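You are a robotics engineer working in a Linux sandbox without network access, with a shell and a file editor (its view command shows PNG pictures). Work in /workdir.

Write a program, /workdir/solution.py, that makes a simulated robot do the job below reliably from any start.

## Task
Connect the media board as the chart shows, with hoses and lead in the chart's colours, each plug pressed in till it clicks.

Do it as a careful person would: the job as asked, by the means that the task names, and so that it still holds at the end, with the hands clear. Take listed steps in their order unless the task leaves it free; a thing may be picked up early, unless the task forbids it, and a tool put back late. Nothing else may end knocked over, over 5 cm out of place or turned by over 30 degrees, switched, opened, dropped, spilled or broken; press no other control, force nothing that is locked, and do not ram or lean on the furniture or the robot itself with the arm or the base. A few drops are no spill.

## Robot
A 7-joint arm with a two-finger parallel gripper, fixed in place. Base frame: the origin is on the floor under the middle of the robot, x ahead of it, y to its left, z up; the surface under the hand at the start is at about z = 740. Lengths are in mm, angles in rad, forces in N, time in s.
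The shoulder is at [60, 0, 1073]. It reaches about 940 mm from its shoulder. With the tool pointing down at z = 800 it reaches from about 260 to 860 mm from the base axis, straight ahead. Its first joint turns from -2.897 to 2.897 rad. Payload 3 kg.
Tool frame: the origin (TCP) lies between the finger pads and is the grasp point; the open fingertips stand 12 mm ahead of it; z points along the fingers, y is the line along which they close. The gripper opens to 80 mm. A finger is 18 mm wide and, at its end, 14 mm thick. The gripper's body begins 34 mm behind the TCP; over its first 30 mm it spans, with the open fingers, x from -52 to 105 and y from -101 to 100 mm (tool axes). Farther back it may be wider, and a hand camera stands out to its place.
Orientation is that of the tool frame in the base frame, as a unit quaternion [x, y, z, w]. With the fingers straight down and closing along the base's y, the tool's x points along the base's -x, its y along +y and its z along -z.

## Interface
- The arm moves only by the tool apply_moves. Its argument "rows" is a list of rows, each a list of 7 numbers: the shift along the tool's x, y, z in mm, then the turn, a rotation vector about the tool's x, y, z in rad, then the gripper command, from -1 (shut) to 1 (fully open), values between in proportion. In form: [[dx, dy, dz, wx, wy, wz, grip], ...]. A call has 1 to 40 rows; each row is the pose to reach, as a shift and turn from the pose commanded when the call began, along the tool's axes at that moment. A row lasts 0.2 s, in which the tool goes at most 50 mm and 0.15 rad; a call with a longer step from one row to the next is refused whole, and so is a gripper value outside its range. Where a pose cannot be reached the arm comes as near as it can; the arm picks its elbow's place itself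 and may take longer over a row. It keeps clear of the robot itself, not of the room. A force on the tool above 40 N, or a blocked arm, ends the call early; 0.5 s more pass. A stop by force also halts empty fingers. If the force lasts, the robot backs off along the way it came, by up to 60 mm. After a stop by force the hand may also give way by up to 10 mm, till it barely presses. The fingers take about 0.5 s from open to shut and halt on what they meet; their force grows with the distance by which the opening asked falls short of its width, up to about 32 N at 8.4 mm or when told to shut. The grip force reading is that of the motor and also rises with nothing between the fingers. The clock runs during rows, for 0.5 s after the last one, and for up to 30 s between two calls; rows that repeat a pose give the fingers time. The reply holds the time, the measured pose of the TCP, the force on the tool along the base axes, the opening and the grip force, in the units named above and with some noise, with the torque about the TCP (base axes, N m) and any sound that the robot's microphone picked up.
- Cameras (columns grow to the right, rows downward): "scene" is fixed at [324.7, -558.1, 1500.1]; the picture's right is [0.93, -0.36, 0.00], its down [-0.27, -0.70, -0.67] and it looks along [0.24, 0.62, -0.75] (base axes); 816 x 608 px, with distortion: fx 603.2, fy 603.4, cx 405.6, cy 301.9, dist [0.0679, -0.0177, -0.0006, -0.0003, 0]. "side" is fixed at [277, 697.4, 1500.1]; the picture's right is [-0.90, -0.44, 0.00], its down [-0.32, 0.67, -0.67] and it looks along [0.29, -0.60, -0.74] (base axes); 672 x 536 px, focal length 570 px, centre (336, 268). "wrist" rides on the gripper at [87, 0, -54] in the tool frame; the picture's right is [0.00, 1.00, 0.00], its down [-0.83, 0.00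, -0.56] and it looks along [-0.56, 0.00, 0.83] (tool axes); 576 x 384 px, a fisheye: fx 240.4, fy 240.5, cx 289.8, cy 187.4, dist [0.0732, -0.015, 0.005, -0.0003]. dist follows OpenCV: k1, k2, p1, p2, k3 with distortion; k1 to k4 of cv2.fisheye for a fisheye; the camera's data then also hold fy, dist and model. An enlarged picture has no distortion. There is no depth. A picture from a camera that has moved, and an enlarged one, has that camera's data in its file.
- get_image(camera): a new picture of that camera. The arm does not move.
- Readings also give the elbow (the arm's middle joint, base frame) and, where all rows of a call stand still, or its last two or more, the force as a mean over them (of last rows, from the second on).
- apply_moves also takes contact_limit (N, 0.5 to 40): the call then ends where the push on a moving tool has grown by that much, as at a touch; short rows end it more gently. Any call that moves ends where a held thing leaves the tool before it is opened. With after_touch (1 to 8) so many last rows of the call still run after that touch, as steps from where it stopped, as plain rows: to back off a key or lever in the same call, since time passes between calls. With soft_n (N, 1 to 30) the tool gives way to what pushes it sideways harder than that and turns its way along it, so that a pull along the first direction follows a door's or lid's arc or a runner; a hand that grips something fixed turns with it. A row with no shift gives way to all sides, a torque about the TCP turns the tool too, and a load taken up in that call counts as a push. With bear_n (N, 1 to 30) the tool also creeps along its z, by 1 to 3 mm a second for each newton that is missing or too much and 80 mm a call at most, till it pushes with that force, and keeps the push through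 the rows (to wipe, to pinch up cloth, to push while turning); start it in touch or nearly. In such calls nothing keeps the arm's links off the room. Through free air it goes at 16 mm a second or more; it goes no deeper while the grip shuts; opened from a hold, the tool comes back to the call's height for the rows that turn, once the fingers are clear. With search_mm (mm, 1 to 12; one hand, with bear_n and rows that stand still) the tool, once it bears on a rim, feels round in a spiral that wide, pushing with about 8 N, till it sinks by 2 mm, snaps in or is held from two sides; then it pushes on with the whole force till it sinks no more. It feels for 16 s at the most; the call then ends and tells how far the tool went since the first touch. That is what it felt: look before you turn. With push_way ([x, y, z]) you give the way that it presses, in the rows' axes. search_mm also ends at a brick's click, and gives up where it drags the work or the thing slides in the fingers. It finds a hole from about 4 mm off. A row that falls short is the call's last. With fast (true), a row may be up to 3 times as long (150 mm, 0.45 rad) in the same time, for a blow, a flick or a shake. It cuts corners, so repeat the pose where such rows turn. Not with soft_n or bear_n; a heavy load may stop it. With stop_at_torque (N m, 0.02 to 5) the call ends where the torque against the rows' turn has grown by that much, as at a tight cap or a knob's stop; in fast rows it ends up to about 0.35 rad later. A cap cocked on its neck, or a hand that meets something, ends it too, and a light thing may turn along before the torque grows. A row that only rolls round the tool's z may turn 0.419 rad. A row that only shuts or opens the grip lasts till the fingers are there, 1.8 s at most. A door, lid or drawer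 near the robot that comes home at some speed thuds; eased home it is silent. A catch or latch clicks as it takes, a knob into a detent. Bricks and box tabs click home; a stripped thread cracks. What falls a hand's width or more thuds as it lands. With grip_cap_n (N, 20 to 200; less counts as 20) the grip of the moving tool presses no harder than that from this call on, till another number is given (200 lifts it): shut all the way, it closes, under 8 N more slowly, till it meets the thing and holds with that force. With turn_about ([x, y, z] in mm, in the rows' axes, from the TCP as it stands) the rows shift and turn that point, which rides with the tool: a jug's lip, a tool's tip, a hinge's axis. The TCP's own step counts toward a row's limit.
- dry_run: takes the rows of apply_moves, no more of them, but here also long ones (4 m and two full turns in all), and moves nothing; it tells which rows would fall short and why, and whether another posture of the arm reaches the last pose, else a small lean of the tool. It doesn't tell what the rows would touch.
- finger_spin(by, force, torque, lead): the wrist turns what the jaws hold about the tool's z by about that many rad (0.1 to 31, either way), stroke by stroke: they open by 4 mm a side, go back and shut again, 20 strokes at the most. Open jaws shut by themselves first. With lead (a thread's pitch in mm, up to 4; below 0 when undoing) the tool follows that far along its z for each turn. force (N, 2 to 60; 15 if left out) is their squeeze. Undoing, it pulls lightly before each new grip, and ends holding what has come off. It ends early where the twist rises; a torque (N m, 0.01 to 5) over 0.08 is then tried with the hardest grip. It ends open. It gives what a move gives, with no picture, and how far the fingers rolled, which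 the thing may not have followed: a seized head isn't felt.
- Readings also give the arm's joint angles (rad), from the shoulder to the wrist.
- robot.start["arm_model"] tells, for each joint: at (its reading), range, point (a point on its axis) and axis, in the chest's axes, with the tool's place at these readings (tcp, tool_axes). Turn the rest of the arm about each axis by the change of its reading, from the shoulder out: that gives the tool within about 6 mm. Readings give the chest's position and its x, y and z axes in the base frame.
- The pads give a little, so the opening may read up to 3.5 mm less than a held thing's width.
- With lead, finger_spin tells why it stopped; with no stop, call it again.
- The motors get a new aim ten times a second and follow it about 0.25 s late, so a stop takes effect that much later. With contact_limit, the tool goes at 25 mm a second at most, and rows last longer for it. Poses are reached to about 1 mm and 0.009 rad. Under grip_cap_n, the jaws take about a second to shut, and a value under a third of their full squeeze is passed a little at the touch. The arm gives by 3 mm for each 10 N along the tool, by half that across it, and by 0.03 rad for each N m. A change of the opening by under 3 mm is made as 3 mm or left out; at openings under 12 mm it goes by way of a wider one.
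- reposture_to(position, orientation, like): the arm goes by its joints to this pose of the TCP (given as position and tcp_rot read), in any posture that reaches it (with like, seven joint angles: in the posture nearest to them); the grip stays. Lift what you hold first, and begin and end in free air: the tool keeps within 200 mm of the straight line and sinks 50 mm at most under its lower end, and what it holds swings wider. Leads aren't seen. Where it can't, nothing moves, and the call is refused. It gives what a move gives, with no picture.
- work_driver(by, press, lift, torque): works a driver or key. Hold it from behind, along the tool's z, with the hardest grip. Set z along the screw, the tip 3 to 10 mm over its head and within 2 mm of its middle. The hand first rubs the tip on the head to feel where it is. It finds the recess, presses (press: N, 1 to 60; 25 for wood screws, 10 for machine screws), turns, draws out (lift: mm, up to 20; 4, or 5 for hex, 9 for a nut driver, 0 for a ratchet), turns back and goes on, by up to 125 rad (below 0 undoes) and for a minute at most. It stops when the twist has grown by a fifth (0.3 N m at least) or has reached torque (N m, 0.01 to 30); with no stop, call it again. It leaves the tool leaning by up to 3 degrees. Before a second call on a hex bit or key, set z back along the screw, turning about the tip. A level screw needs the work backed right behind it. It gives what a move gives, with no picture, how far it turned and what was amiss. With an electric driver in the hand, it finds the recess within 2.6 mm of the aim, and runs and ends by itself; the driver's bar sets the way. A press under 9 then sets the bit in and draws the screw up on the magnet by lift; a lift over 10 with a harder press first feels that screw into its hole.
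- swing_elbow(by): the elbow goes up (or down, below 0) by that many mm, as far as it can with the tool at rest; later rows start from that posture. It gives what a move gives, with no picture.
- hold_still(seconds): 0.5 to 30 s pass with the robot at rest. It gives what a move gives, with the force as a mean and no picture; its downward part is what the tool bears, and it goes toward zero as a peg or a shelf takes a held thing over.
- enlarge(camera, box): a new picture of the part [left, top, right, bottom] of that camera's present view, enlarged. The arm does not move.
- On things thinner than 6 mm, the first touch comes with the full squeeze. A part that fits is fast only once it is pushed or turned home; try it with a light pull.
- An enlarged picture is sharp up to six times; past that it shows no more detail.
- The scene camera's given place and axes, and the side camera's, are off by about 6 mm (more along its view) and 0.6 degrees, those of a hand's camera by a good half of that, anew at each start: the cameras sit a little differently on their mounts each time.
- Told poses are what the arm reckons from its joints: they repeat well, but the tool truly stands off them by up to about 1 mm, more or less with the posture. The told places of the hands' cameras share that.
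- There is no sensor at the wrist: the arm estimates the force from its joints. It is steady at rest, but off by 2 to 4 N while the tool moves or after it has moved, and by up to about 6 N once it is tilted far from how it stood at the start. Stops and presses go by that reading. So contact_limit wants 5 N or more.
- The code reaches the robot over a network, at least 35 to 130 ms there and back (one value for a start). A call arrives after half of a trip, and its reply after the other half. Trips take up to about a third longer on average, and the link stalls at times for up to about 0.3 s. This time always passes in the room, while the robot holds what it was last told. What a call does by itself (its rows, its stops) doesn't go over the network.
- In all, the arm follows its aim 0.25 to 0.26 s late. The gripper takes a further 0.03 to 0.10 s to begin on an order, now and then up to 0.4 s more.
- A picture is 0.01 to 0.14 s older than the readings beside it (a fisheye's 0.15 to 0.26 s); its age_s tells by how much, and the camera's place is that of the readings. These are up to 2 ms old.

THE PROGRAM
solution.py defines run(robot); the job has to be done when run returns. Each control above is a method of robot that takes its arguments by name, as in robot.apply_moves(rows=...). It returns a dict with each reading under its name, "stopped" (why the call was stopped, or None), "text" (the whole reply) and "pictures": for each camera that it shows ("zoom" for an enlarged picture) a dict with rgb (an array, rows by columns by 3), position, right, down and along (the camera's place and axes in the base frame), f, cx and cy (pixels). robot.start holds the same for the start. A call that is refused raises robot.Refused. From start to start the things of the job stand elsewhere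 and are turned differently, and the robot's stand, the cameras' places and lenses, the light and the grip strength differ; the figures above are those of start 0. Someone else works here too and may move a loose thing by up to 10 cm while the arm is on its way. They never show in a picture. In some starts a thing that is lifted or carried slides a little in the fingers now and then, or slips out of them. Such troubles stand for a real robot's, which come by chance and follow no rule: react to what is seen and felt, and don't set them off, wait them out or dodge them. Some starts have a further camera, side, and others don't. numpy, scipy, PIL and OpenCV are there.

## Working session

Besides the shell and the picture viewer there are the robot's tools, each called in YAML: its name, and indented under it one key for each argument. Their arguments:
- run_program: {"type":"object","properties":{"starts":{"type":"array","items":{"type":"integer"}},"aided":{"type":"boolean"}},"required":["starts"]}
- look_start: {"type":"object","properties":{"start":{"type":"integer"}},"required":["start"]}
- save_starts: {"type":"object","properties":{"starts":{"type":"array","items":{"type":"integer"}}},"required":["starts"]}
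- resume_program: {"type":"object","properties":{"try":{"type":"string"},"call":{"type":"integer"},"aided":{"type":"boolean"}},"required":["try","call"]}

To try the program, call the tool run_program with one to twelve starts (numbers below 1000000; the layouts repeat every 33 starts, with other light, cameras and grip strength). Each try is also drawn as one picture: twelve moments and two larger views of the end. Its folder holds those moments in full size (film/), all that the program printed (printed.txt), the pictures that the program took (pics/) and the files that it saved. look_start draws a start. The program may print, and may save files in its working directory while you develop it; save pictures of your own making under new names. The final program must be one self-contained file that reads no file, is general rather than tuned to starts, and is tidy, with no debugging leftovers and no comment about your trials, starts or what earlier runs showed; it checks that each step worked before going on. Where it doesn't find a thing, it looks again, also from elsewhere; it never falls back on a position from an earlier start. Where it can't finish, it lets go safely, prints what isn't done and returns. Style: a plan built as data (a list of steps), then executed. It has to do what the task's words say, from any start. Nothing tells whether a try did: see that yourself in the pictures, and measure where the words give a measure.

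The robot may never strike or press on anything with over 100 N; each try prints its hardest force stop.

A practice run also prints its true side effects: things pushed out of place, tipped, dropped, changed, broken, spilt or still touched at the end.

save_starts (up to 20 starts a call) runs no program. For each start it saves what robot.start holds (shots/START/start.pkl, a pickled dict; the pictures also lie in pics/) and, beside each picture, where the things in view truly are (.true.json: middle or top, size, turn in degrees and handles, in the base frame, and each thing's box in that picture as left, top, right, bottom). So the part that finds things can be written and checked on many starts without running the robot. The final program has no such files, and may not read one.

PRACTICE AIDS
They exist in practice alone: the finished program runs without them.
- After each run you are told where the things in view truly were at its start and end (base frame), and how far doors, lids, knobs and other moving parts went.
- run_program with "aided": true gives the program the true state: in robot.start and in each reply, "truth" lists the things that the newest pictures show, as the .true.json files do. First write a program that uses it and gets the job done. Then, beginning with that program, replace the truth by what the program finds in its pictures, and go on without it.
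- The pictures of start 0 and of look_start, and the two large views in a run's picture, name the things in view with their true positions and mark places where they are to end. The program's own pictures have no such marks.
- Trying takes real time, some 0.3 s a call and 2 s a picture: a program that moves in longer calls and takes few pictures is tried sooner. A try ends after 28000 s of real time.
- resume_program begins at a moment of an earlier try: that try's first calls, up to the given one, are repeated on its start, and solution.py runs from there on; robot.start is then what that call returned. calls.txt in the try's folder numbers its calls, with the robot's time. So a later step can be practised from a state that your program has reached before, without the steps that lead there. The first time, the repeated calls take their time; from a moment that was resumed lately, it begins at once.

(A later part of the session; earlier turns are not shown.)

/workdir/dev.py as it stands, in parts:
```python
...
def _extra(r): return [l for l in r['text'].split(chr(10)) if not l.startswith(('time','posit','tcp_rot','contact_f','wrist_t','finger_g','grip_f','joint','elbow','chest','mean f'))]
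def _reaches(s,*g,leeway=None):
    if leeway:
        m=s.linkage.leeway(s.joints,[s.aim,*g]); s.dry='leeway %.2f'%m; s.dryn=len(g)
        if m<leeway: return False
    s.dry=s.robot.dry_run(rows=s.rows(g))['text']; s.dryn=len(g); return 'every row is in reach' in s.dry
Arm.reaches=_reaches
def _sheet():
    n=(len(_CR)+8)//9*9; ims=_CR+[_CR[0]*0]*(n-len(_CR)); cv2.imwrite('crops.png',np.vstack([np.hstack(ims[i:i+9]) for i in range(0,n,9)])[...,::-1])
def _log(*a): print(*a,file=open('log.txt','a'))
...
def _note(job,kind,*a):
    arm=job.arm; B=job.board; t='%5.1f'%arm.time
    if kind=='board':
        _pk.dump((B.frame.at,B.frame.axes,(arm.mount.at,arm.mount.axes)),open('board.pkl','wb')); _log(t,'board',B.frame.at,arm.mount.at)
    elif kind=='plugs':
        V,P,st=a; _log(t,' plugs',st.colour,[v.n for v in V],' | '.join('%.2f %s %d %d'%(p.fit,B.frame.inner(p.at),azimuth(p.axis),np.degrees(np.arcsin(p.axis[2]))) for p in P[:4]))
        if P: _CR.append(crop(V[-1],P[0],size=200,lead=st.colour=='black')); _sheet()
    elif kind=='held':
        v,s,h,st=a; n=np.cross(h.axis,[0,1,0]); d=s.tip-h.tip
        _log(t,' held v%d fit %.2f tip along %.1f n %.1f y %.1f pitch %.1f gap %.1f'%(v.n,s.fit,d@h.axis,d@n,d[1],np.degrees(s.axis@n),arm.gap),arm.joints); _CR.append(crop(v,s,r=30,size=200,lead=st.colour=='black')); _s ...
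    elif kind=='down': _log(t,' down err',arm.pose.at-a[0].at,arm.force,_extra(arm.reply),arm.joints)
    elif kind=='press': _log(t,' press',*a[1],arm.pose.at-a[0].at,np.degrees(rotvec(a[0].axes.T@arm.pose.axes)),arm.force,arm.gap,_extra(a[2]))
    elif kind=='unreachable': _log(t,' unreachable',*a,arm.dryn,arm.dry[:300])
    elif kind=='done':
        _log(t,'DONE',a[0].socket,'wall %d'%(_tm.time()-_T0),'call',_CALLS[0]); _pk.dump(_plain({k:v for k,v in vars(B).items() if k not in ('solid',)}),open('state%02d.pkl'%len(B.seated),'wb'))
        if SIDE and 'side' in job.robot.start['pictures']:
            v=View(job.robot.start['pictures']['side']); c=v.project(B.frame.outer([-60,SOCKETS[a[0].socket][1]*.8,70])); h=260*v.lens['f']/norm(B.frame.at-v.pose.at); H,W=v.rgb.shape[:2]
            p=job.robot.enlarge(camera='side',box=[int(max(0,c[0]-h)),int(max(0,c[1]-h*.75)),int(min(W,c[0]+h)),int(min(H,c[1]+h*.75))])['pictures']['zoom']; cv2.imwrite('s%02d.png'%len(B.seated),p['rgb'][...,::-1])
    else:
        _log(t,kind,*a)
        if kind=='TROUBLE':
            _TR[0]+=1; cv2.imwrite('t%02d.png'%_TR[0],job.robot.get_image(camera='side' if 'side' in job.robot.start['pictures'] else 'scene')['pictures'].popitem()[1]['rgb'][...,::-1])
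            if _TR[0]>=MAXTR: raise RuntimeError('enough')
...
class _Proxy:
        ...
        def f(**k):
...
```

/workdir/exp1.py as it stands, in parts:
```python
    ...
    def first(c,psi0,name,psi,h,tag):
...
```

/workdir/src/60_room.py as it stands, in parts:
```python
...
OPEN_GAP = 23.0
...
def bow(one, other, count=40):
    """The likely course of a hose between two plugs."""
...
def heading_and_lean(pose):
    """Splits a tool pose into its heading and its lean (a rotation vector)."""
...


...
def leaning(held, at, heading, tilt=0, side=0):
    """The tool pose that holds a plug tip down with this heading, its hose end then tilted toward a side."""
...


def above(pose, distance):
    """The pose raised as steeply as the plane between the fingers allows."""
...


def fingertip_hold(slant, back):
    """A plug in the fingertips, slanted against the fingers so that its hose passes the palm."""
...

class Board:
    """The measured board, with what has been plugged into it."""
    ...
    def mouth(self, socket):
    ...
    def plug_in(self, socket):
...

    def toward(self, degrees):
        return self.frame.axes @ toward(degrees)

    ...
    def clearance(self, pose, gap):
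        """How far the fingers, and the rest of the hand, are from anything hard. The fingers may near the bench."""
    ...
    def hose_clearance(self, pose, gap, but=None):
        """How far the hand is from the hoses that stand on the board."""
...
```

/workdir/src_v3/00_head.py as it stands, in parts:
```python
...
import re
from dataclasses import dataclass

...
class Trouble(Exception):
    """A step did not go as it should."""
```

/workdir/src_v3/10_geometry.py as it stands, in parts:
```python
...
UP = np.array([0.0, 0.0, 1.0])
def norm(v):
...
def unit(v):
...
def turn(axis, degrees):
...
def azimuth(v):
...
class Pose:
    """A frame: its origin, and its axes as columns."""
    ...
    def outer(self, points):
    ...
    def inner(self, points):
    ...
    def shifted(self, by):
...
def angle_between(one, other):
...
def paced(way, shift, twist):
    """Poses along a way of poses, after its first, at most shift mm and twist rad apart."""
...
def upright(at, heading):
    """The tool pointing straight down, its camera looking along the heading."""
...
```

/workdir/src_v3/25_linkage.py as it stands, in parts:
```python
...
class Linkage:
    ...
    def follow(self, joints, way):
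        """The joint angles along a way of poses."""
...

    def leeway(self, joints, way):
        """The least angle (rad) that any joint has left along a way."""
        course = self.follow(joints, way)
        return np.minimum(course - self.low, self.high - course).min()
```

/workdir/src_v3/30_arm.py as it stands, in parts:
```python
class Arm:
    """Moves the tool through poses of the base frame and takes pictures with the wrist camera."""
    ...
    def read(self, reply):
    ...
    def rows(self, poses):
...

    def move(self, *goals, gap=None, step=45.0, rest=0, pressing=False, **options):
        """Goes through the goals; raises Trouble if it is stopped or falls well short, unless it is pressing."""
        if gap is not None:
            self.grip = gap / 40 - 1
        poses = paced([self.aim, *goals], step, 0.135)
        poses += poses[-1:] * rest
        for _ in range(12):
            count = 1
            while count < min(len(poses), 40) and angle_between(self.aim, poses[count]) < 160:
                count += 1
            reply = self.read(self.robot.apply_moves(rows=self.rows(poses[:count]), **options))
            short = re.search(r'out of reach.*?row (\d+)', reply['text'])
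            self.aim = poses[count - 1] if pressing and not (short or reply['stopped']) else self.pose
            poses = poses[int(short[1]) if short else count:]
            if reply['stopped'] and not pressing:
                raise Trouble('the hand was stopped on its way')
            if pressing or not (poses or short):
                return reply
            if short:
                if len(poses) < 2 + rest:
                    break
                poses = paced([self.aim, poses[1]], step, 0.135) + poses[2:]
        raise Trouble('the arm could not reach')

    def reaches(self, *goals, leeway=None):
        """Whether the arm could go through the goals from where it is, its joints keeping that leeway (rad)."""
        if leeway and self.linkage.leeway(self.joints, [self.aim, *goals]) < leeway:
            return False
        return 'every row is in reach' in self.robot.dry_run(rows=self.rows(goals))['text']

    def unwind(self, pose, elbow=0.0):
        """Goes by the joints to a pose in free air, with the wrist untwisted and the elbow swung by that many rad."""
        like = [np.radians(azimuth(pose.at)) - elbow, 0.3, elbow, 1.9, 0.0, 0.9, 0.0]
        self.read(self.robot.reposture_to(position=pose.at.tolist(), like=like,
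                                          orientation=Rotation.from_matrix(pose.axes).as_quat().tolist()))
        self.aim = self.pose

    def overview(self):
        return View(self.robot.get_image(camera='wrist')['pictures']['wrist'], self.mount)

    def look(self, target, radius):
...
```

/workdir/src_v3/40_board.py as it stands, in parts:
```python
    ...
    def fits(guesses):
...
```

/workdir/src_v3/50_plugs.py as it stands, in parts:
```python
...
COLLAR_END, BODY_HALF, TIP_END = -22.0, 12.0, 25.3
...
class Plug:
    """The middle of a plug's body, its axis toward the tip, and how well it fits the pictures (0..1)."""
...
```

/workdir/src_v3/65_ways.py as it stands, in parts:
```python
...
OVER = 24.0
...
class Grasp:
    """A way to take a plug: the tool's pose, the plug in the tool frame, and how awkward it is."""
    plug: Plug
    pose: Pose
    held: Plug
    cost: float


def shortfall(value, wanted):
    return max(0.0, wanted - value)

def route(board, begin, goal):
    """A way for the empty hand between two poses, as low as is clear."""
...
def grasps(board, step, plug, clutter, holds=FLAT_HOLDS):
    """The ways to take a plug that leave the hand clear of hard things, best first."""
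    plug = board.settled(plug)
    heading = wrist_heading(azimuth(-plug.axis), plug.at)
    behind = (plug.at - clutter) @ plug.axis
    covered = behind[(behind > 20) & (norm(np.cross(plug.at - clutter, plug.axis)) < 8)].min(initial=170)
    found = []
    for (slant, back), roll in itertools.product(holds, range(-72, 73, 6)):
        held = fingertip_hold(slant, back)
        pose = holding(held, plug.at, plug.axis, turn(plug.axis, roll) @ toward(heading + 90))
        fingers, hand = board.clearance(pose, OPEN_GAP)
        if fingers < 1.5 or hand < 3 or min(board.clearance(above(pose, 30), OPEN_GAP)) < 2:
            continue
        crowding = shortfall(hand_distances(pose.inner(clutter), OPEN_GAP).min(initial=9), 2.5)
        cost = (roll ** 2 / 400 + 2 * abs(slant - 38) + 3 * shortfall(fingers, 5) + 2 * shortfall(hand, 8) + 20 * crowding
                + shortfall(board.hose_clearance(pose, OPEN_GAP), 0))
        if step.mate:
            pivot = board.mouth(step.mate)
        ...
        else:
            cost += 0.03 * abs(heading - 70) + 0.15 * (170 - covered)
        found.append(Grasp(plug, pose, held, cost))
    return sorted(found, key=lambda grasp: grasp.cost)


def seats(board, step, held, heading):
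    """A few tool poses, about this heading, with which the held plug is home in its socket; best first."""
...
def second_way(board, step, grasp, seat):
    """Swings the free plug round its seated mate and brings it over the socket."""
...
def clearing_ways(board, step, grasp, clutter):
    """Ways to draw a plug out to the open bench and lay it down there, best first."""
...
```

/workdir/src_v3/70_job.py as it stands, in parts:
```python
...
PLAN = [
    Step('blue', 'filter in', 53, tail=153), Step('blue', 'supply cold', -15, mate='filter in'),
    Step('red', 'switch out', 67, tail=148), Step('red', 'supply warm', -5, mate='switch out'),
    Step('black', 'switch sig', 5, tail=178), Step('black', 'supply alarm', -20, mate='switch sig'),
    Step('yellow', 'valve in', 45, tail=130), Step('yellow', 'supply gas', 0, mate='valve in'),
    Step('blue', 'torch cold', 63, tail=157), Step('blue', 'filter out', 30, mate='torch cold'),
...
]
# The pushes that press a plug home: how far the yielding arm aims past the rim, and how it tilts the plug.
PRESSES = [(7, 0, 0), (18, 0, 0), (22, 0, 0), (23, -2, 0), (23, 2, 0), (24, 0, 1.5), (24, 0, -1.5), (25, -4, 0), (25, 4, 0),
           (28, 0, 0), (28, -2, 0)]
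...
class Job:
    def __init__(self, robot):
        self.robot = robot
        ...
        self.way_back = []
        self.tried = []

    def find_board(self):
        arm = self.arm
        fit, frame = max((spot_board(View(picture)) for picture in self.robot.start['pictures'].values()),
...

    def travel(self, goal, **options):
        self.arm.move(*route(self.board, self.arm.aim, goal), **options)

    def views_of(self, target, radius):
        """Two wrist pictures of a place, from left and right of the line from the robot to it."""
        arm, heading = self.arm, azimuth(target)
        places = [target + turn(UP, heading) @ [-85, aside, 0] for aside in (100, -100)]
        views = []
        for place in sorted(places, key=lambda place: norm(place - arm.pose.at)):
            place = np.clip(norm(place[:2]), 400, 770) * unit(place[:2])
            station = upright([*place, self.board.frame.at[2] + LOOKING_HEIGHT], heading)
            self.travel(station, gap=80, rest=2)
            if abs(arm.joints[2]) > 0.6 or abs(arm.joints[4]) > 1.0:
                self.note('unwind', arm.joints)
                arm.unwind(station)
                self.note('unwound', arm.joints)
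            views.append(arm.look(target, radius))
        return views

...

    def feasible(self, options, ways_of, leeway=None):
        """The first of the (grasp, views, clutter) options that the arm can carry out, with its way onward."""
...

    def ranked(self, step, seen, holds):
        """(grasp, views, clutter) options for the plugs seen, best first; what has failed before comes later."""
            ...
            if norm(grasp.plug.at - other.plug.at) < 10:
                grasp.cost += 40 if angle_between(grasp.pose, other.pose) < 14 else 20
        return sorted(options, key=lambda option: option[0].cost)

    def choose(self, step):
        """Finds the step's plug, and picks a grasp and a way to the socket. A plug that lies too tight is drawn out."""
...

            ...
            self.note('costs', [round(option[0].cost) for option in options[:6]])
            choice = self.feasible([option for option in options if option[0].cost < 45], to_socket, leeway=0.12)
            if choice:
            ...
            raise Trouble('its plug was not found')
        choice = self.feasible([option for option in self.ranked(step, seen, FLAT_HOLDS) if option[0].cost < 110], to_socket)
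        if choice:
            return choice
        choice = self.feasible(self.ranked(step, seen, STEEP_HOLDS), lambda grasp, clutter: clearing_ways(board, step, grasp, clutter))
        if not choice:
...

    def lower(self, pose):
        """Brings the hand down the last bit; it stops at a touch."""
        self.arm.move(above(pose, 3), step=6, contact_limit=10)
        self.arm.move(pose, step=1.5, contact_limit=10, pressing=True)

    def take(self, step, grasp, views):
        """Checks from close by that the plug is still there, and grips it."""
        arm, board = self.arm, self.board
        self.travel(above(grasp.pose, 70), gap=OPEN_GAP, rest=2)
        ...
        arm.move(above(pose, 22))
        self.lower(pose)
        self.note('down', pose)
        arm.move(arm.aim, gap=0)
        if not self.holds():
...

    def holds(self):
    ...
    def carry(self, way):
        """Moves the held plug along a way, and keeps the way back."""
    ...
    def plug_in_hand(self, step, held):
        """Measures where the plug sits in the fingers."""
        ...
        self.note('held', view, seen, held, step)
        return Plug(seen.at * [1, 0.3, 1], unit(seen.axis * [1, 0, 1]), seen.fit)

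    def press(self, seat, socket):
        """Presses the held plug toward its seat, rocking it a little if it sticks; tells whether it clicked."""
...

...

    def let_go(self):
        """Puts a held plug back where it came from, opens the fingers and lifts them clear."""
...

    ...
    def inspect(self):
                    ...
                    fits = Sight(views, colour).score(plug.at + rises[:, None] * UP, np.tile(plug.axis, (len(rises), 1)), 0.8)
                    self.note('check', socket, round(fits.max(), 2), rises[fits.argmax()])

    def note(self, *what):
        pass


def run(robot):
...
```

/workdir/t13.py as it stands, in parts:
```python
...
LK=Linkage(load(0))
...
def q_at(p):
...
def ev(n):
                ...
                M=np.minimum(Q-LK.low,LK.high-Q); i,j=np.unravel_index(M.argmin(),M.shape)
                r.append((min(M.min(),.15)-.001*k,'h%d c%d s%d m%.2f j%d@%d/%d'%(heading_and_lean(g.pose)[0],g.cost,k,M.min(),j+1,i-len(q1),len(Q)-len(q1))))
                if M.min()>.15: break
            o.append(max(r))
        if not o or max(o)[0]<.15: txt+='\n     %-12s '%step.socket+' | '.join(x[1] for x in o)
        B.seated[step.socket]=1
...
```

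```bash
cd /workdir && cut -c1-150 runs/025_start24/log.txt | grep -A13 "held v48"; cut -c1-150 runs/025_start11/log.txt | grep -A12 "held v50"; cat >> t16.py <<'EOF'
for d in sorted({r['d'] for r in R}):
    S=[r for r in R if r['d']==d and r['P'][-1][3]]; E=[]
    for r in S:
        h=np.radians(r['head']); e=r['P'][0][1]; E.append([e[0]*np.cos(h)+e[1]*np.sin(h),-e[0]*np.sin(h)+e[1]*np.cos(h),r['P'][-1][1][2],r['h'][4]])
    E=np.array(E); print(d,'along',E[:,0],'\n            side ',E[:,1],'\n            heldy',E[:,3],'\n            z    ',E[:,2]+13.3)
EOF
python3 t16.py 025 | tail -24
```

```text
319.4  held v48 fit 0.65 tip along -1.0 n 0.1 y 0.8 pitch 0.1 gap 14.1 [-0.3  0.8  0.7  2.1  0.3 -0.2 -1.1]
319.4 seat 45 [ 0. -0.] [ 5.8 22. ] 32.0
323.1  press 7 0 0 [-0.1  0.3  0.7] [-0.2 -0.5 -0.1] [-3.   0.2 15.3] 14.1 []
325.6  held v49 fit 0.65 tip along -0.0 n -0.0 y 0.6 pitch 0.1 gap 14.1 [-0.3  0.8  0.7  2.1  0.3 -0.2 -1. ]
325.6 seat 45 [-0. -0.] [ 5.8 22. ] 32.0
329.2  press 7 0 0 [-0.1  0.3  0.9] [-0.2 -0.1 -0.6] [-0.9 -2.7 13.9] 14.1 []
331.6  held v50 fit 0.65 tip along -0.0 n -0.1 y 0.6 pitch 0.0 gap 14.1 [-0.3  0.8  0.7  2.1  0.3 -0.2 -1. ]
331.6 seat 45 [-0.  0.] [ 5.8 22. ] 32.0
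335.2  press 7 0 0 [ 0.7 -1.1 -3.1] [ 0.7 -0.2 -0.2] [-0.3 -4.3  7.4] 14.1 []
336.7  press 18 0 0 [  0.5  -1.5 -12.2] [ 0.6 -0.4 -0.2] [-2.3 -3.   9. ] 14.1 ['heard: snap']
340.0 DONE valve in wall 448 call 275
344.3 unwind [ 0.2  0.3  0.6  2.  -0.2  0.9  0.4]
346.1 unwound [ 0.8  0.2  0.   2.  -0.   0.9  0.2]
346.1  plugs yellow [51, 52] 0.67 [-167.   214.1   20.6] 123 -51 | 0.36 [-171.4  203.3   36.6] 117 -52
364.1  held v50 fit 0.66 tip along -0.0 n 0.9 y -0.4 pitch 1.1 gap 13.9 [-0.3  1.   0.4  1.3  0.6  0.7 -1.7]
364.1 seat 63 [0. 0.] [7.1 9.9] 171.0
367.8  press 7 0 0 [-0.   0.1 -0.7] [-0.2 -0.6 -0.3] [-2.1  1.8 10.2] 13.9 []
370.3  held v51 fit 0.66 tip along 0.1 n -0.1 y -0.3 pitch -0.9 gap 13.9 [-0.3  1.   0.4  1.3  0.6  0.7 -1.7]
370.3 seat 63 [ 0. -0.] [ 7.2 10.2] 172.0
373.9  press 7 0 0 [ 1.1 -0.7 -0.4] [-0.2 -0.3 -0.3] [-3.2  0.9 13.2] 13.9 []
376.4  held v52 fit 0.67 tip along -0.0 n 0.0 y -0.3 pitch 0.1 gap 13.9 [-0.3  1.   0.4  1.3  0.6  0.7 -1.7]
376.4 seat 63 [ 0. -0.] [ 7.2 10.1] 172.0
380.0  press 7 0 0 [-0.7  0.7 -3.9] [-0.4 -0.5 -0.2] [-2.5  2.8  7.9] 13.9 []
381.5  press 18 0 0 [-0.7  0.5 -9. ] [-0.2 -0.7 -0.2] [-5.4  3.9 17.3] 13.9 []
382.7  press 22 0 0 [ -0.7   0.8 -13.5] [-0.2 -0.7 -0.3] [-4.7  2.8 17.3] 13.9 ['heard: snap']
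386.3 DONE torch cold wall 459 call 293
391.2  plugs blue [53, 54] 0.68 [-129.6  -85.7   20.3] 158 -46 | 0.41 [-29.3 -74.9  37.3] 141 6 | 0.40 [-45.7 -70.4  43.6] 142 -11 | 0.38 [-97.5 -67.9
/025_start1 along [-0.7  0.5 -0.4 -0.4 -0.1 -0.2 -0.3 -0.1] 
            side  [ 0.1 -0.5  0.2 -0.  -0.1 -0.4 -0.  -0.6] 
            heldy [ 0.   0.  -0.3  0.5 -0.2  0.2 -0.3  0.8] 
            z     [-1.  -1.7 -1.  -1.3 -0.1 -0.8 -1.  -1.1]
/025_start2 along [ 0.3  1.   0.9  0.1  0.3  0.   0.8 -0.1  0.8  0.7  0.9  1.   1.   1.4] 
            side  [ 0.2 -0.2  0.2  0.   0.8  0.5  1.   0.   0.4  0.8  0.4 -0.2  0.6  0.7] 
            heldy [-0.1  0.1 -0.3  0.3 -0.5 -0.4 -0.4  0.3 -0.8 -0.   0.   0.   0.  -0.3] 
            z     [-0.4 -0.4 -0.4 -1.1 -0.2 -1.3  0.  -0.7 -0.3 -0.2 -0.3 -0.5  0.  -0.3]
/025_start6 along [-0.7  0.5 -0.7  1.   0.1  0.9 -1.1  0.2 -0.4 -0.6 -1.  -0.6 -0.2 -0.7] 
            side  [-0.  -0.3  0.2 -0.7 -0.7 -0.2 -0.1 -1.1  0.  -0.6 -0.3 -0.3 -0.4  0.2] 
            heldy [ 0.7  0.5 -0.2  0.5  0.4  0.2  0.6  0.4 -0.2  0.6  0.7  1.   0.2 -0.3] 
            z     [-0.2 -0.1  0.1  0.3 -1.1 -0.3  0.3 -0.5  0.3 -1.5  0.4  0.4  0.1 -0.1]
025_start11 along [-0.1  0.   0.5 -0.9 -0.5  0.3  0.1 -0.8  0.3  0.   0.3  0.6  0.7  0.8] 
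            side  [1.1 0.2 0.3 0.4 1.1 0.  1.4 0.7 0.9 0.8 1.2 0.9 1.  1. ] 
            heldy [-0.1  0.1  0.6  0.2 -0.7  0.1 -0.4  0.2 -0.3  0.6 -0.6 -0.5 -0.3  0.2] 
            z     [ 0.2 -0.9  0.4 -0.5 -0.3 -1.7  0.3 -1.4 -0.2 -0.6  0.3  0.   0.8 -0.2]
025_start23 along [ 0.4  0.   0.3  0.   0.1 -0.5  0.8  0.5  0.1  0.1  1.1  1.   0.2  0.1] 
            side  [ 1.1  0.7  0.3  0.6  1.2  1.5  0.9  0.7  0.3  0.5  0.9 -0.2 -0.1  0.6] 
            heldy [-1.2 -0.3 -1.7  0.3 -1.4 -1.7 -1.5  0.2 -1.  -0.5 -1.6 -1.2 -0.3 -0.1] 
            z     [-2.4 -1.2 -1.3 -0.6 -0.4 -0.4 -1.3 -0.4 -1.7 -1.9 -1.3 -1.  -1.7 -1.4]
025_start24 along [-0.2  1.2 -0.7  1.2  0.3  0.6 -0.3  0.9  0.3  0.1 -0.3 -0.7 -0.4  0.3] 
            side  [-1.5 -0.7 -0.6 -1.  -0.5 -0.8 -1.3 -1.2 -1.2 -1.1 -0.9 -1.  -1.4 -1. ] 
            heldy [ 0.9 -0.3  0.4  1.   0.2  0.1  0.6  0.7  0.3  0.3  0.1  0.8  0.9  0.6] 
            z     [ 1.4  0.5  1.2 -1.2  0.7 -0.9  1.1 -0.8  1.4  0.1  0.4  0.2  0.3  0.2]
```

```bash
cd /workdir && sed -i 's/if not o or max(o)\[0\]<.15/if not o or max(o)[0]<.245/; s/min(M.min(),.15)/min(M.min(),.25)/; s/if M.min()>.15: break/if M.min()>.25: break/' t13.py && time python3 t13.py 0 1 2 5 8 12 16 17 19 23 26 | cut -c1-200
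```

```text
 0 [745.  90.]
 1 [695. 140.]
 2 [795. 140.]
     filter in    nograsp | nograsp
 5 [695.  40.]
     switch sig   nograsp | h89 c8 s1 m0.20 j6@51/52
 8 [745. 190.]
     switch sig   nograsp | h86 c25 s0 m0.22 j6@49/50
     valve out    h-15 c19 s1 m0.13 j6@9/10
12 [695. 240.]
     valve out    h-15 c19 s1 m0.09 j6@9/10
16 [695.  90.]
     switch sig   nograsp | h86 c7 s1 m0.24 j6@49/50
17 [745. 240.]
     valve out    h-15 c19 s1 m0.20 j6@9/10
19 [695. 140.]
     torch cold   h-86 c12 s0 m0.00 j4@-13/64 | h93 c8 s0 m0.18 j4@-14/52
23 [695. 240.]
     filter in    nograsp | nograsp
     switch sig   h-81 c32 s2 m0.11 j6@63/64 | h90 c23 s2 m0.16 j6@50/51
     valve out    h-15 c19 s1 m0.09 j6@9/10
26 [745.  40.]
     switch sig   nograsp | h87 c13 s1 m0.23 j6@49/50
real	1m4.366s
user	1m55.981s
sys	0m0.313s
```

```bash
cd /workdir && cat > t17.py <<'EOF'
from t13 import *
for c in ((695,240),(745,190),(695,140),(695,40)):
    B=Board(Pose(np.array([*c,740.]),np.eye(3))); none=np.zeros((0,3))
    for step in PLAN:
        if step.socket=='valve out':
            cur=B.hoses[step.mate]; p=Plug(cur[-1]+22*unit(cur[-1]-cur[-2]),unit(cur[-1]-cur[-2]))
            g=grasps(B,step,p,none)[0]; s,q=q_at(p.at); q1=LK.follow(q,[*route(B,s,above(g.pose,70)),g.pose])[-1]
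            print(c)
            for held in (g.held,fingertip_hold(45,7)):
                o=[]
                for h in range(-45,70,10):
                    seat=leaning(held,B.plug_in(step.socket).at,h)
                    Q=LK.follow(q1,[g.pose,*second_way(B,step,g,seat),seat.shifted(-10*UP)]); M=np.minimum(Q-LK.low,LK.high-Q)
                    o.append('%d: %.2f(%d,%d,%d)'%(h,M.min(),*B.clearance(seat,23),B.hose_clearance(seat,23,step.mate)))
                print('   ',*o)
        B.seated[step.socket]=1
        if step.mate: B.hoses[step.mate]=bow(B.plug_in(step.mate),B.plug_in(step.socket))
        else: tail=toward(step.tail-6); B.hoses[step.socket]=bow(B.plug_in(step.socket),Plug(B.mouth(step.socket)+200*tail-32*UP,unit(tail-UP)))
EOF
python3 t17.py
```

```text
(695, 240)
    -45: 0.21(6,12,-14) -35: 0.40(6,2,-13) -25: 0.50(7,1,-12) -15: 0.34(6,8,-7) -5: 0.19(6,19,5) 5: 0.05(6,22,22) 15: -0.07(6,19,15) 25: -0.12(7,11,3) 35: 0.50(6,13,-5) 45: 0.59(6,22,-11) 55: 0.59(6,18,-2) 65: 0.59(7,17,2)
    -45: 0.14(6,6,-15) -35: 0.37(5,-1,-13) -25: 0.46(5,-2,-11) -15: 0.27(5,7,-4) -5: 0.06(5,18,8) 5: -0.15(5,22,25) 15: -0.28(5,19,17) 25: 0.17(5,10,5) 35: 0.37(5,7,-5) 45: 0.59(6,18,-13) 55: 0.59(5,15,-3) 65: 0.59(5,15,2)
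(745, 190)
    -45: 0.45(6,12,-14) -35: 0.64(6,2,-13) -25: 0.47(7,1,-12) -15: 0.32(6,8,-7) -5: 0.19(6,19,5) 5: 0.10(6,22,22) 15: 0.05(6,19,15) 25: 0.05(7,11,3) 35: 0.11(6,13,-5) 45: 0.50(6,22,-11) 55: 0.71(6,18,-2) 65: 0.71(7,17,2)
    -45: 0.38(6,6,-15) -35: 0.60(5,-1,-13) -25: 0.41(5,-2,-11) -15: 0.23(5,7,-4) -5: 0.05(5,18,8) 5: -0.08(5,22,25) 15: -0.13(5,19,17) 25: -0.09(5,10,5) 35: 0.52(5,7,-5) 45: 0.68(6,18,-13) 55: 0.72(5,15,-3) 65: 0.71(5,15,2)
(695, 140)
    -45: 0.39(6,12,-14) -35: 0.47(6,2,-13) -25: 0.31(7,1,-12) -15: 0.13(6,8,-7) -5: -0.07(6,19,5) 5: 0.21(6,22,22) 15: 0.25(6,19,15) 25: 0.46(7,11,3) 35: 0.56(6,13,-5) 45: 0.55(6,22,-11) 55: 0.55(6,18,-2) 65: 0.55(7,17,2)
    -45: 0.34(6,6,-15) -35: 0.43(5,-1,-13) -25: 0.23(5,-2,-11) -15: -0.02(5,7,-4) -5: -0.33(5,18,8) 5: -0.02(5,22,25) 15: 0.11(5,19,17) 25: 0.34(5,10,5) 35: 0.55(5,7,-5) 45: 0.56(6,18,-13) 55: 0.56(5,15,-3) 65: 0.55(5,15,2)
(695, 40)
    -45: 0.47(6,12,-14) -35: 0.30(6,2,-13) -25: 0.11(7,1,-12) -15: -0.14(6,8,-7) -5: 0.16(6,19,5) 5: 0.24(6,22,22) 15: 0.46(6,19,15) 25: 0.57(7,11,3) 35: 0.58(6,13,-5) 45: 0.58(6,22,-11) 55: 0.58(6,18,-2) 65: 0.58(7,17,2)
    -45: 0.43(6,6,-15) -35: 0.22(5,-1,-13) -25: -0.06(5,-2,-11) -15: -0.37(5,7,-4) -5: -0.04(5,18,8) 5: 0.10(5,22,25) 15: 0.34(5,19,17) 25: 0.57(5,10,5) 35: 0.58(5,7,-5) 45: 0.58(6,18,-13) 55: 0.58(5,15,-3) 65: 0.58(5,15,2)
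```

```bash
cd /workdir && python3 - <<'EOF'
def sub(p,a,b):
    s=open(p).read(); assert s.count(a)==1,(p,a,s.count(a)); open(p,'w').write(s.replace(a,b))
def between(p,a,b,new):
    s=open(p).read(); i=s.index(a); j=s.index(b,i) if b else len(s); open(p,'w').write(s[:i]+new+s[j:])
open('ed.py','w').write('''def sub(p,a,b):
    s=open(p).read(); assert s.count(a)==1,(p,a,s.count(a)); open(p,'w').write(s.replace(a,b))
def between(p,a,b,new):
    s=open(p).read(); i=s.index(a); j=s.index(b,i) if b else len(s); open(p,'w').write(s[:i]+new+s[j:])
''')
sub('src/00_head.py','from dataclasses import dataclass','from dataclasses import dataclass, replace')
sub('src/00_head.py','''    """A step did not go as it should."""
''','''    """A step did not go as it should."""


class OutOfReach(Trouble):
    """The arm fell well short of a pose."""
''')
between('src/30_arm.py','    def move(','    def overview','''    def move(self, *goals, gap=None, step=45.0, rest=0, pressing=False, **options):
        """Goes through the goals; raises Trouble if it is stopped or keeps falling short, unless it is pressing."""
        if gap is not None:
            self.grip = gap / 40 - 1
        poses = paced([self.aim, *goals], step, 0.135)
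        poses += poses[-1:] * rest
        shortfalls = 0
        while True:
            count = 1
            while count < min(len(poses), 40) and angle_between(self.aim, poses[count]) < 160:
                count += 1
            reply = self.read(self.robot.apply_moves(rows=self.rows(poses[:count]), **options))
            short = re.search(r'out of reach.*?row (\\d+)', reply['text'])
            self.aim = poses[count - 1] if pressing and not (short or reply['stopped']) else self.pose
            poses = poses[int(short[1]) if short else count:]
            if reply['stopped'] and not pressing:
                raise Trouble('the hand was stopped on its way')
            if pressing or not (poses or short):
                return reply
            if short:
                shortfalls += 1
                if shortfalls > 2 or len(poses) < 2 + rest:
                    raise OutOfReach('the arm could not reach')
                poses = paced([self.aim, poses[1]], step, 0.135) + poses[2:]

    def reaches(self, *goals):
        """Whether the arm could go through the goals from where it is."""
        return 'every row is in reach' in self.robot.dry_run(rows=self.rows(goals))['text']

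    def easiest(self, approach, ways, least, ample):
        """The way that leaves the joints most leeway after an approach, or None if none leaves the least (rad).

        Of ways with ample leeway, it is the first.
        """
        joints = self.joints
        if approach:
            course = self.linkage.follow(joints, [self.aim, *approach])
            if self.linkage.leeway(course[len(course) // 4:]) < least:
                return None
            joints = course[-1]
        rated = []
        for way in ways:
            leeway = self.linkage.leeway(self.linkage.follow(joints, [[self.aim, *approach][-1], *way]))
            self.note('leeway', leeway)
            if leeway > least and self.reaches(*approach, *way):
                if leeway > ample:
                    return way
                rated.append((leeway, way))
        return max(rated, key=lambda entry: entry[0])[1] if rated else None

    def twisted(self):
        """Whether the elbow or the wrist is far from where it belongs with the tool upright."""
        return abs(self.joints[2]) > 0.6 or abs(self.joints[4]) > 1.0

    def unwind(self, pose):
        """Goes by the joints to an upright pose in free air, with the elbow up and the wrist untwisted."""
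        like = [np.radians(azimuth(pose.at)), 0.3, 0.0, 1.9, 0.0, 0.9, 0.0]
        self.read(self.robot.reposture_to(position=pose.at.tolist(), like=like,
                                          orientation=Rotation.from_matrix(pose.axes).as_quat().tolist()))
        self.aim = self.pose

''')
between('src/25_linkage.py','    def leeway',None,'''    def leeway(self, course):
        """The least angle (rad) that any joint has left in a course of joint angles."""
        return np.minimum(course - self.low, self.high - course).min()
''')
sub('src/60_room.py','''    def toward(self, degrees):''','''    def seat(self, step):
        """Notes that the step's plug is home, and how its hose now runs from that socket."""
        plug = self.plug_in(step.socket)
        self.seated[step.socket] = step.colour
        if step.mate:
            self.hoses[step.socket] = bow(plug, self.plug_in(step.mate))
            self.hoses[step.mate] = self.hoses[step.socket][::-1]
        else:
            tail = self.toward(step.tail - 6)
            self.hoses[step.socket] = bow(plug, Plug(self.mouth(step.socket) + 200 * tail - 32 * UP, unit(tail - UP)))

    def unseat(self, socket):
        del self.seated[socket], self.hoses[socket]

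    def toward(self, degrees):''')
sub('src/65_ways.py','''            cost += 0.03 * abs(heading - 70) + 0.15 * (170 - covered)
''','''            on_the_left = board.frame.inner(plug.at - 150 * plug.axis)[1] > 40
            cost += 0.03 * abs(heading - 70) + 0.15 * (170 - covered) + (0 if on_the_left else 10)
''')
p='src/70_job.py'
sub(p,'''        self.tried = []

    def find_board''','''        self.tried = []
        self.drift = np.zeros(3)

    def find_board''')
between(p,'    def travel(','    def views_of','''    def travel(self, goal, **options):
        """Takes the empty hand to a pose. If a joint's stop is in the way, it goes by way of the rest pose."""
        try:
            self.arm.move(*route(self.board, self.arm.aim, goal), **options)
        except OutOfReach:
            self.note('NOTE untangle', self.arm.joints)
            self.withdraw()
            self.arm.move(*route(self.board, self.arm.aim, goal), **options)

    def withdraw(self):
        """Lifts the hand, and unwinds the arm high over the open bench."""
        arm, frame = self.arm, self.board.frame
        arm.move(arm.pose.shifted(UP * shortfall(arm.pose.at[2] - frame.at[2], 260)), pressing=True)
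        place = frame.outer([-200, 0, 340])
        arm.unwind(upright(place, azimuth(place)))

''')
sub(p,'''            if abs(arm.joints[2]) > 0.6 or abs(arm.joints[4]) > 1.0:
                self.note('unwind', arm.joints)
                arm.unwind(station)
                self.note('unwound', arm.joints)
''','''            if arm.twisted():
                arm.unwind(station)
''')
between(p,'    def feasible(','    def ranked','''    def feasible(self, options, ways_of, leeway):
        """The first of the (grasp, views, clutter) options that the arm can carry out, with its way onward."""
        arm, board = self.arm, self.board
        refused = []
        for grasp, views, clutter in options:
            if len(refused) > 7 or any(grasp.is_like(other) for other in refused):
                continue
            approach = [*route(board, arm.aim, above(grasp.pose, 70))[::2], grasp.pose]
            clear = (way for way in ways_of(grasp, clutter) if all(min(board.clearance(pose, 15)) > 4 for pose in way[1:-1]))
            way = arm.easiest(approach, clear, leeway, 0.2)
            if way:
                return grasp, views, way
            self.note('unreachable', round(grasp.cost), leeway)
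            refused.append(grasp)
        return None

''')
sub(p,"grasp.cost += 40 if angle_between(grasp.pose, other.pose) < 14 else 20","grasp.cost += 40 if grasp.is_like(other) else 20")
sub('src/65_ways.py','''    cost: float
''','''    cost: float

    def is_like(self, other):
        return norm(self.plug.at - other.plug.at) < 15 and angle_between(self.pose, other.pose) < 14
''')
sub(p,"option[0].cost < 45], to_socket, leeway=0.12)","option[0].cost < 50], to_socket, 0.12)")
sub(p,"option[0].cost < 110], to_socket)","option[0].cost < 115], to_socket, 0.02)")
sub(p,"clearing_ways(board, step, grasp, clutter))","clearing_ways(board, step, grasp, clutter), 0.02)")
between(p,'    def lower(','    def take','''    def lower(self, pose):
        """Brings the hand down the last bit, stopping at a touch; tells whether it got there."""
        self.arm.move(above(pose, 3), step=6, contact_limit=10, pressing=True)
        self.note('lower', pose)
        self.arm.move(pose, step=1.5, contact_limit=8, pressing=True)
        return norm(self.arm.pose.at - pose.at) < 5

''')
sub(p,'''        self.lower(pose)
        self.note('down', pose)
''','''        if not self.lower(pose):
            self.note('down', pose)
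            raise Trouble('the hand met something beside the plug')
        self.note('down', pose)
''')
sub(p,"return Plug(seen.at * [1, 0.3, 1], unit(seen.axis * [1, 0, 1]), seen.fit)","return Plug(seen.at * [1, 0.5, 1], unit(seen.axis * [1, 0, 1]), seen.fit)")
between(p,'    def press(','    def let_go','''    def enter(self, seat):
        """Sets the held plug's tip into the socket, feeling round if it lands on the rim.

        Gives the pose with the tip level with the rim and over the bore, or None if the bore is not found.
        The bore draws the yielding arm to its middle; that drift is kept, to aim better next time.
        """
        arm, facing = self.arm, turn(UP, heading_and_lean(seat)[0])
        rim = seat.shifted((TIP_END - BODY_HALF) * UP + facing @ self.drift)
        self.note('bias', rim, facing)
        arm.move(rim.shifted(7 * UP), step=15)
        arm.move(rim.shifted(3 * UP))
        for reach, angle in FEELS:
            reply = arm.move(rim.shifted(reach * facing @ toward(angle) - 5.5 * UP), step=3, rest=1, pressing=True)
            self.note('feel', rim, (reach, angle), reply)
            if arm.pose.at[2] < rim.at[2] - 2:
                off = (arm.pose.at - rim.at) * [1, 1, 0]
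                self.drift = np.clip(self.drift + 0.5 * off @ facing, -1.5, 1.5)
                return rim.shifted(off)
        return None

    def press(self, rim, socket):
        """Presses the entered plug home, rocking it a little if it sticks; tells whether it clicked."""
        arm = self.arm
        lever = rim.at - self.board.mouth(socket) - 4 * UP
        for depth, pitch, roll in PRESSES:
            rock = turn(rim.axes[:, 1], pitch) @ turn(np.cross(rim.axes[:, 1], UP), roll)
            reply = arm.move(Pose(rim.at - depth * UP + rock @ lever - lever, rock @ rim.axes), step=3, rest=1, pressing=True)
            self.note('press', rim, (depth, pitch, roll), reply)
            clicked = 'snap' in reply['text']
            if clicked or reply['stopped'] or arm.force[2] > 33 or arm.pose.at[2] > rim.at[2] - 4:
                break
        arm.move(arm.pose, step=4, pressing=True)
        return clicked

    def insert(self, step, held):
        """Presses the held plug, which is over its socket, in till it clicks."""
        arm, board = self.arm, self.board
        heading = azimuth(arm.aim.axes[:, 1] @ board.frame.axes) - 90
        for _ in range(3):
            held = self.plug_in_hand(step, held)
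            ways = ([seat.shifted(OVER * UP), seat, seat.shifted(-10 * UP)] for seat in seats(board, step, held, heading))
            way = arm.easiest([], ways, -0.02, 0.06)
            if not way:
                raise Trouble('the plug has turned too far in the fingers')
            over, seat, _ = way
            self.note('seat', round(azimuth(seat.axes[:, 1]) - 90), np.degrees(seat.axes @ held.axis)[:2], np.array(board.clearance(seat, 22)), round(board.hose_clearance(seat, 22, step.mate), 0), self.drift[:2])
            rim = self.enter(seat)
            if rim and self.press(rim, step.socket):
                return
            arm.move(over, step=5, rest=2)
            if not self.holds():
                break
        raise Trouble('the plug did not click')

    def connect(self, step):
        """Fetches the step's plug, presses it home and draws the hand back."""
        arm = self.arm
        grasp, views, way = self.choose(step)
        self.take(step, grasp, views)
        self.carry(way[:-1])
        self.insert(step, grasp.held)
        self.way_back = []
        self.board.seat(step)
        arm.move(arm.aim, gap=OPEN_GAP, pressing=True)
        back = arm.aim.shifted(-70 * arm.aim.axes[:, 2])
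        arm.move(back, back.shifted(20 * UP - 50 * back.axes[:, 2]))
        self.note('done', step)

''')
sub(p,"PRESSES = [(7, 0, 0), (18, 0, 0),","PRESSES = [(18, 0, 0),")
sub(p,"# The pushes that","""# The places at which a plug's tip feels for the bore: distance and direction from the aim.
FEELS = [(0, 0)] + [(2, angle) for angle in range(0, 360, 60)] + [(3.5, angle) for angle in range(0, 360, 45)]
# The pushes that""")
sub(p,'''    def note(self, *what):
        pass

''','')
sub(p,'''                    self.note('check', socket, round(fits.max(), 2), rises[fits.argmax()])
''','''                    self.note('check', socket, round(fits.max(), 2), rises[fits.argmax()])
''')
between('dev.py','def _reaches','def _sheet','''def _reaches(s,*g):
    s.dry=s.robot.dry_run(rows=s.rows(g))['text']; ok='every row is in reach' in s.dry
    if not ok: _log('      dry',len(g),s.dry[:200])
    return ok
Arm.reaches=_reaches
Arm.note=lambda s,k,v:_log('      %s %.2f'%(k,v))
BIAS=0
''')
sub('dev.py',"    elif kind=='press': _log(t,' press',","""    elif kind=='lower':
        if arm.reply['stopped']: _log(t,' NOTE lower err',arm.pose.at-a[0].at,arm.force,arm.reply['wrist_torque'])
    elif kind=='bias':
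        if BIAS: b=BIAS*toward(len(B.seated)*137.5+45); a[0].at=a[0].at+a[1]@(b-job.drift); _log(t,' bias',b)
    elif kind in ('press','feel'): _log(t,' '+kind,""")
sub('dev.py',"    elif kind=='unreachable': _log(t,' unreachable',*a,arm.dryn,arm.dry[:300])\n","")
EOF
./b.sh UPTO=6 BIAS=2.5 SIDE=False && tail -12 src/70_job.py
```

```text
                    rises = np.arange(-3, 14, 0.5)
                    fits = Sight(views, colour).score(plug.at + rises[:, None] * UP, np.tile(plug.axis, (len(rises), 1)), 0.8)
                    self.note('check', socket, round(fits.max(), 2), rises[fits.argmax()])


def run(robot):
    job = Job(robot)
    job.find_board()
    job.note('board')
    for step in PLAN:
        job.carry_out(step)
    job.inspect()
```

run_program:
  starts: [24,19]
  aided: true

```text
start 24: the program ran to its end; ended at 344 s after 243 calls; force stops 0; side effects: mb blue0 a is still touched; picture: runs/026_start24/film.png
truly, at the start (base frame, mm): blue hose middle [499.0, -9.0, 744.0]; blue hose plug middle [497.0, 141.0, 747.0], turned 180.0 degrees; blue hose plug middle [500.0, -158.0, 747.0], turned 179.0 degrees; blue hose middle [624.0, 363.0, 744.0]; blue hose plug middle [644.0, 511.0, 747.0], turned 172.0 degrees; blue hose plug middle [605.0, 215.0, 747.0], turned 171.0 degrees; red hose middle [483.0, 366.0, 744.0]; red hose plug middle [480.0, 515.0, 747.0], turned -177.0 degrees; red hose plug middle [485.0, 216.0, 747.0], turned -178.0 degrees; red hose middle [593.0, -3.0, 744.0]; red hose plug middle [594.0, 146.0, 747.0], turned -178.0 degrees; red hose plug middle [592.0, -153.0, 747.0], turned -179.0 degrees; yellow hose middle [544.0, 364.0, 744.0]; yellow hose plug middle [548.0, 514.0, 747.0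], turned 179.0 degrees; yellow hose plug middle [540.0, 215.0, 747.0], turned 178.0 degrees; yellow hose middle [543.0, -31.0, 744.0]
truly, at the end (base frame, mm): blue hose middle [715.0, 280.0, 847.0]; blue hose plug middle [797.0, 240.0, 824.0], turned 84.0 degrees; blue hose plug middle [611.0, 317.0, 759.0], turned -128.0 degrees; blue hose middle [734.0, 522.0, 745.0]; blue hose plug middle [594.0, 534.0, 749.0], turned 54.0 degrees; blue hose plug middle [882.0, 535.0, 747.0], turned -85.0 degrees; red hose middle [483.0, 366.0, 744.0]; red hose plug middle [480.0, 515.0, 747.0], turned -177.0 degrees; red hose plug middle [485.0, 216.0, 747.0], turned -178.0 degrees; red hose middle [600.0, -20.0, 744.0]; red hose plug middle [593.0, 130.0, 747.0], turned 177.0 degrees; red hose plug middle [608.0, -169.0, 747.0], turned 177.0 degrees; yellow hose middle [544.0, 364.0, 744.0]; yellow hose plug middle [548.0, 514.0, 747.0], turned 179.0 degrees; yellow hose plug middle [540.0, 215.0, 747.0], turned 178.0 degrees; yellow hose middle [543.0, -31.0, 744.0]
filter in: the plug has turned too far in the fingers.
filter in: the plug has turned too far in the fingers.
filter in: the plug did not click.
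filter in: the plug did not click.

start 19: the program ran to its end; ended at 93 s after 80 calls; force stops 0; side effects: none; picture: runs/026_start19/film.png
truly, at the start (base frame, mm): blue hose middle [389.0, -99.0, 744.0]; blue hose plug middle [380.0, 51.0, 747.0], turned -177.0 degrees; blue hose plug middle [399.0, -248.0, 747.0], turned -178.0 degrees; blue hose middle [539.0, 360.0, 744.0]; blue hose plug middle [591.0, 501.0, 747.0], turned 159.0 degrees; blue hose plug middle [488.0, 220.0, 747.0], turned 158.0 degrees; red hose middle [394.0, 354.0, 744.0]; red hose plug middle [391.0, 503.0, 747.0], turned -176.0 degrees; red hose plug middle [398.0, 204.0, 747.0], turned -177.0 degrees; red hose middle [489.0, -30.0, 744.0]; red hose plug middle [496.0, 119.0, 747.0], turned 179.0 degrees; red hose plug middle [482.0, -180.0, 747.0], turned 178.0 degrees; yellow hose middle [447.0, 360.0, 744.0]; yellow hose plug middle [447.0, 509.0, 747.0], turned -179.0 degrees; yellow hose plug middle [448.0, 210.0, 747.0], turned -180.0 degrees; yellow hose middle [425.0, -72.0, 744.0]
truly, at the end (base frame, mm): blue hose middle [389.0, -99.0, 744.0]; blue hose plug middle [380.0, 51.0, 747.0], turned -177.0 degrees; blue hose plug middle [399.0, -248.0, 747.0], turned -178.0 degrees; blue hose middle [539.0, 360.0, 744.0]; blue hose plug middle [591.0, 501.0, 747.0], turned 159.0 degrees; blue hose plug middle [488.0, 220.0, 747.0], turned 158.0 degrees; red hose middle [394.0, 354.0, 744.0]; red hose plug middle [391.0, 503.0, 747.0], turned -176.0 degrees; red hose plug middle [398.0, 204.0, 747.0], turned -177.0 degrees; red hose middle [489.0, -30.0, 744.0]; red hose plug middle [496.0, 119.0, 747.0], turned 179.0 degrees; red hose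 plug middle [482.0, -180.0, 747.0], turned 178.0 degrees; yellow hose middle [447.0, 360.0, 744.0]; yellow hose plug middle [447.0, 509.0, 747.0], turned -179.0 degrees; yellow hose plug middle [448.0, 210.0, 747.0], turned -180.0 degrees; yellow hose middle [425.0, -72.0, 744.0]
```

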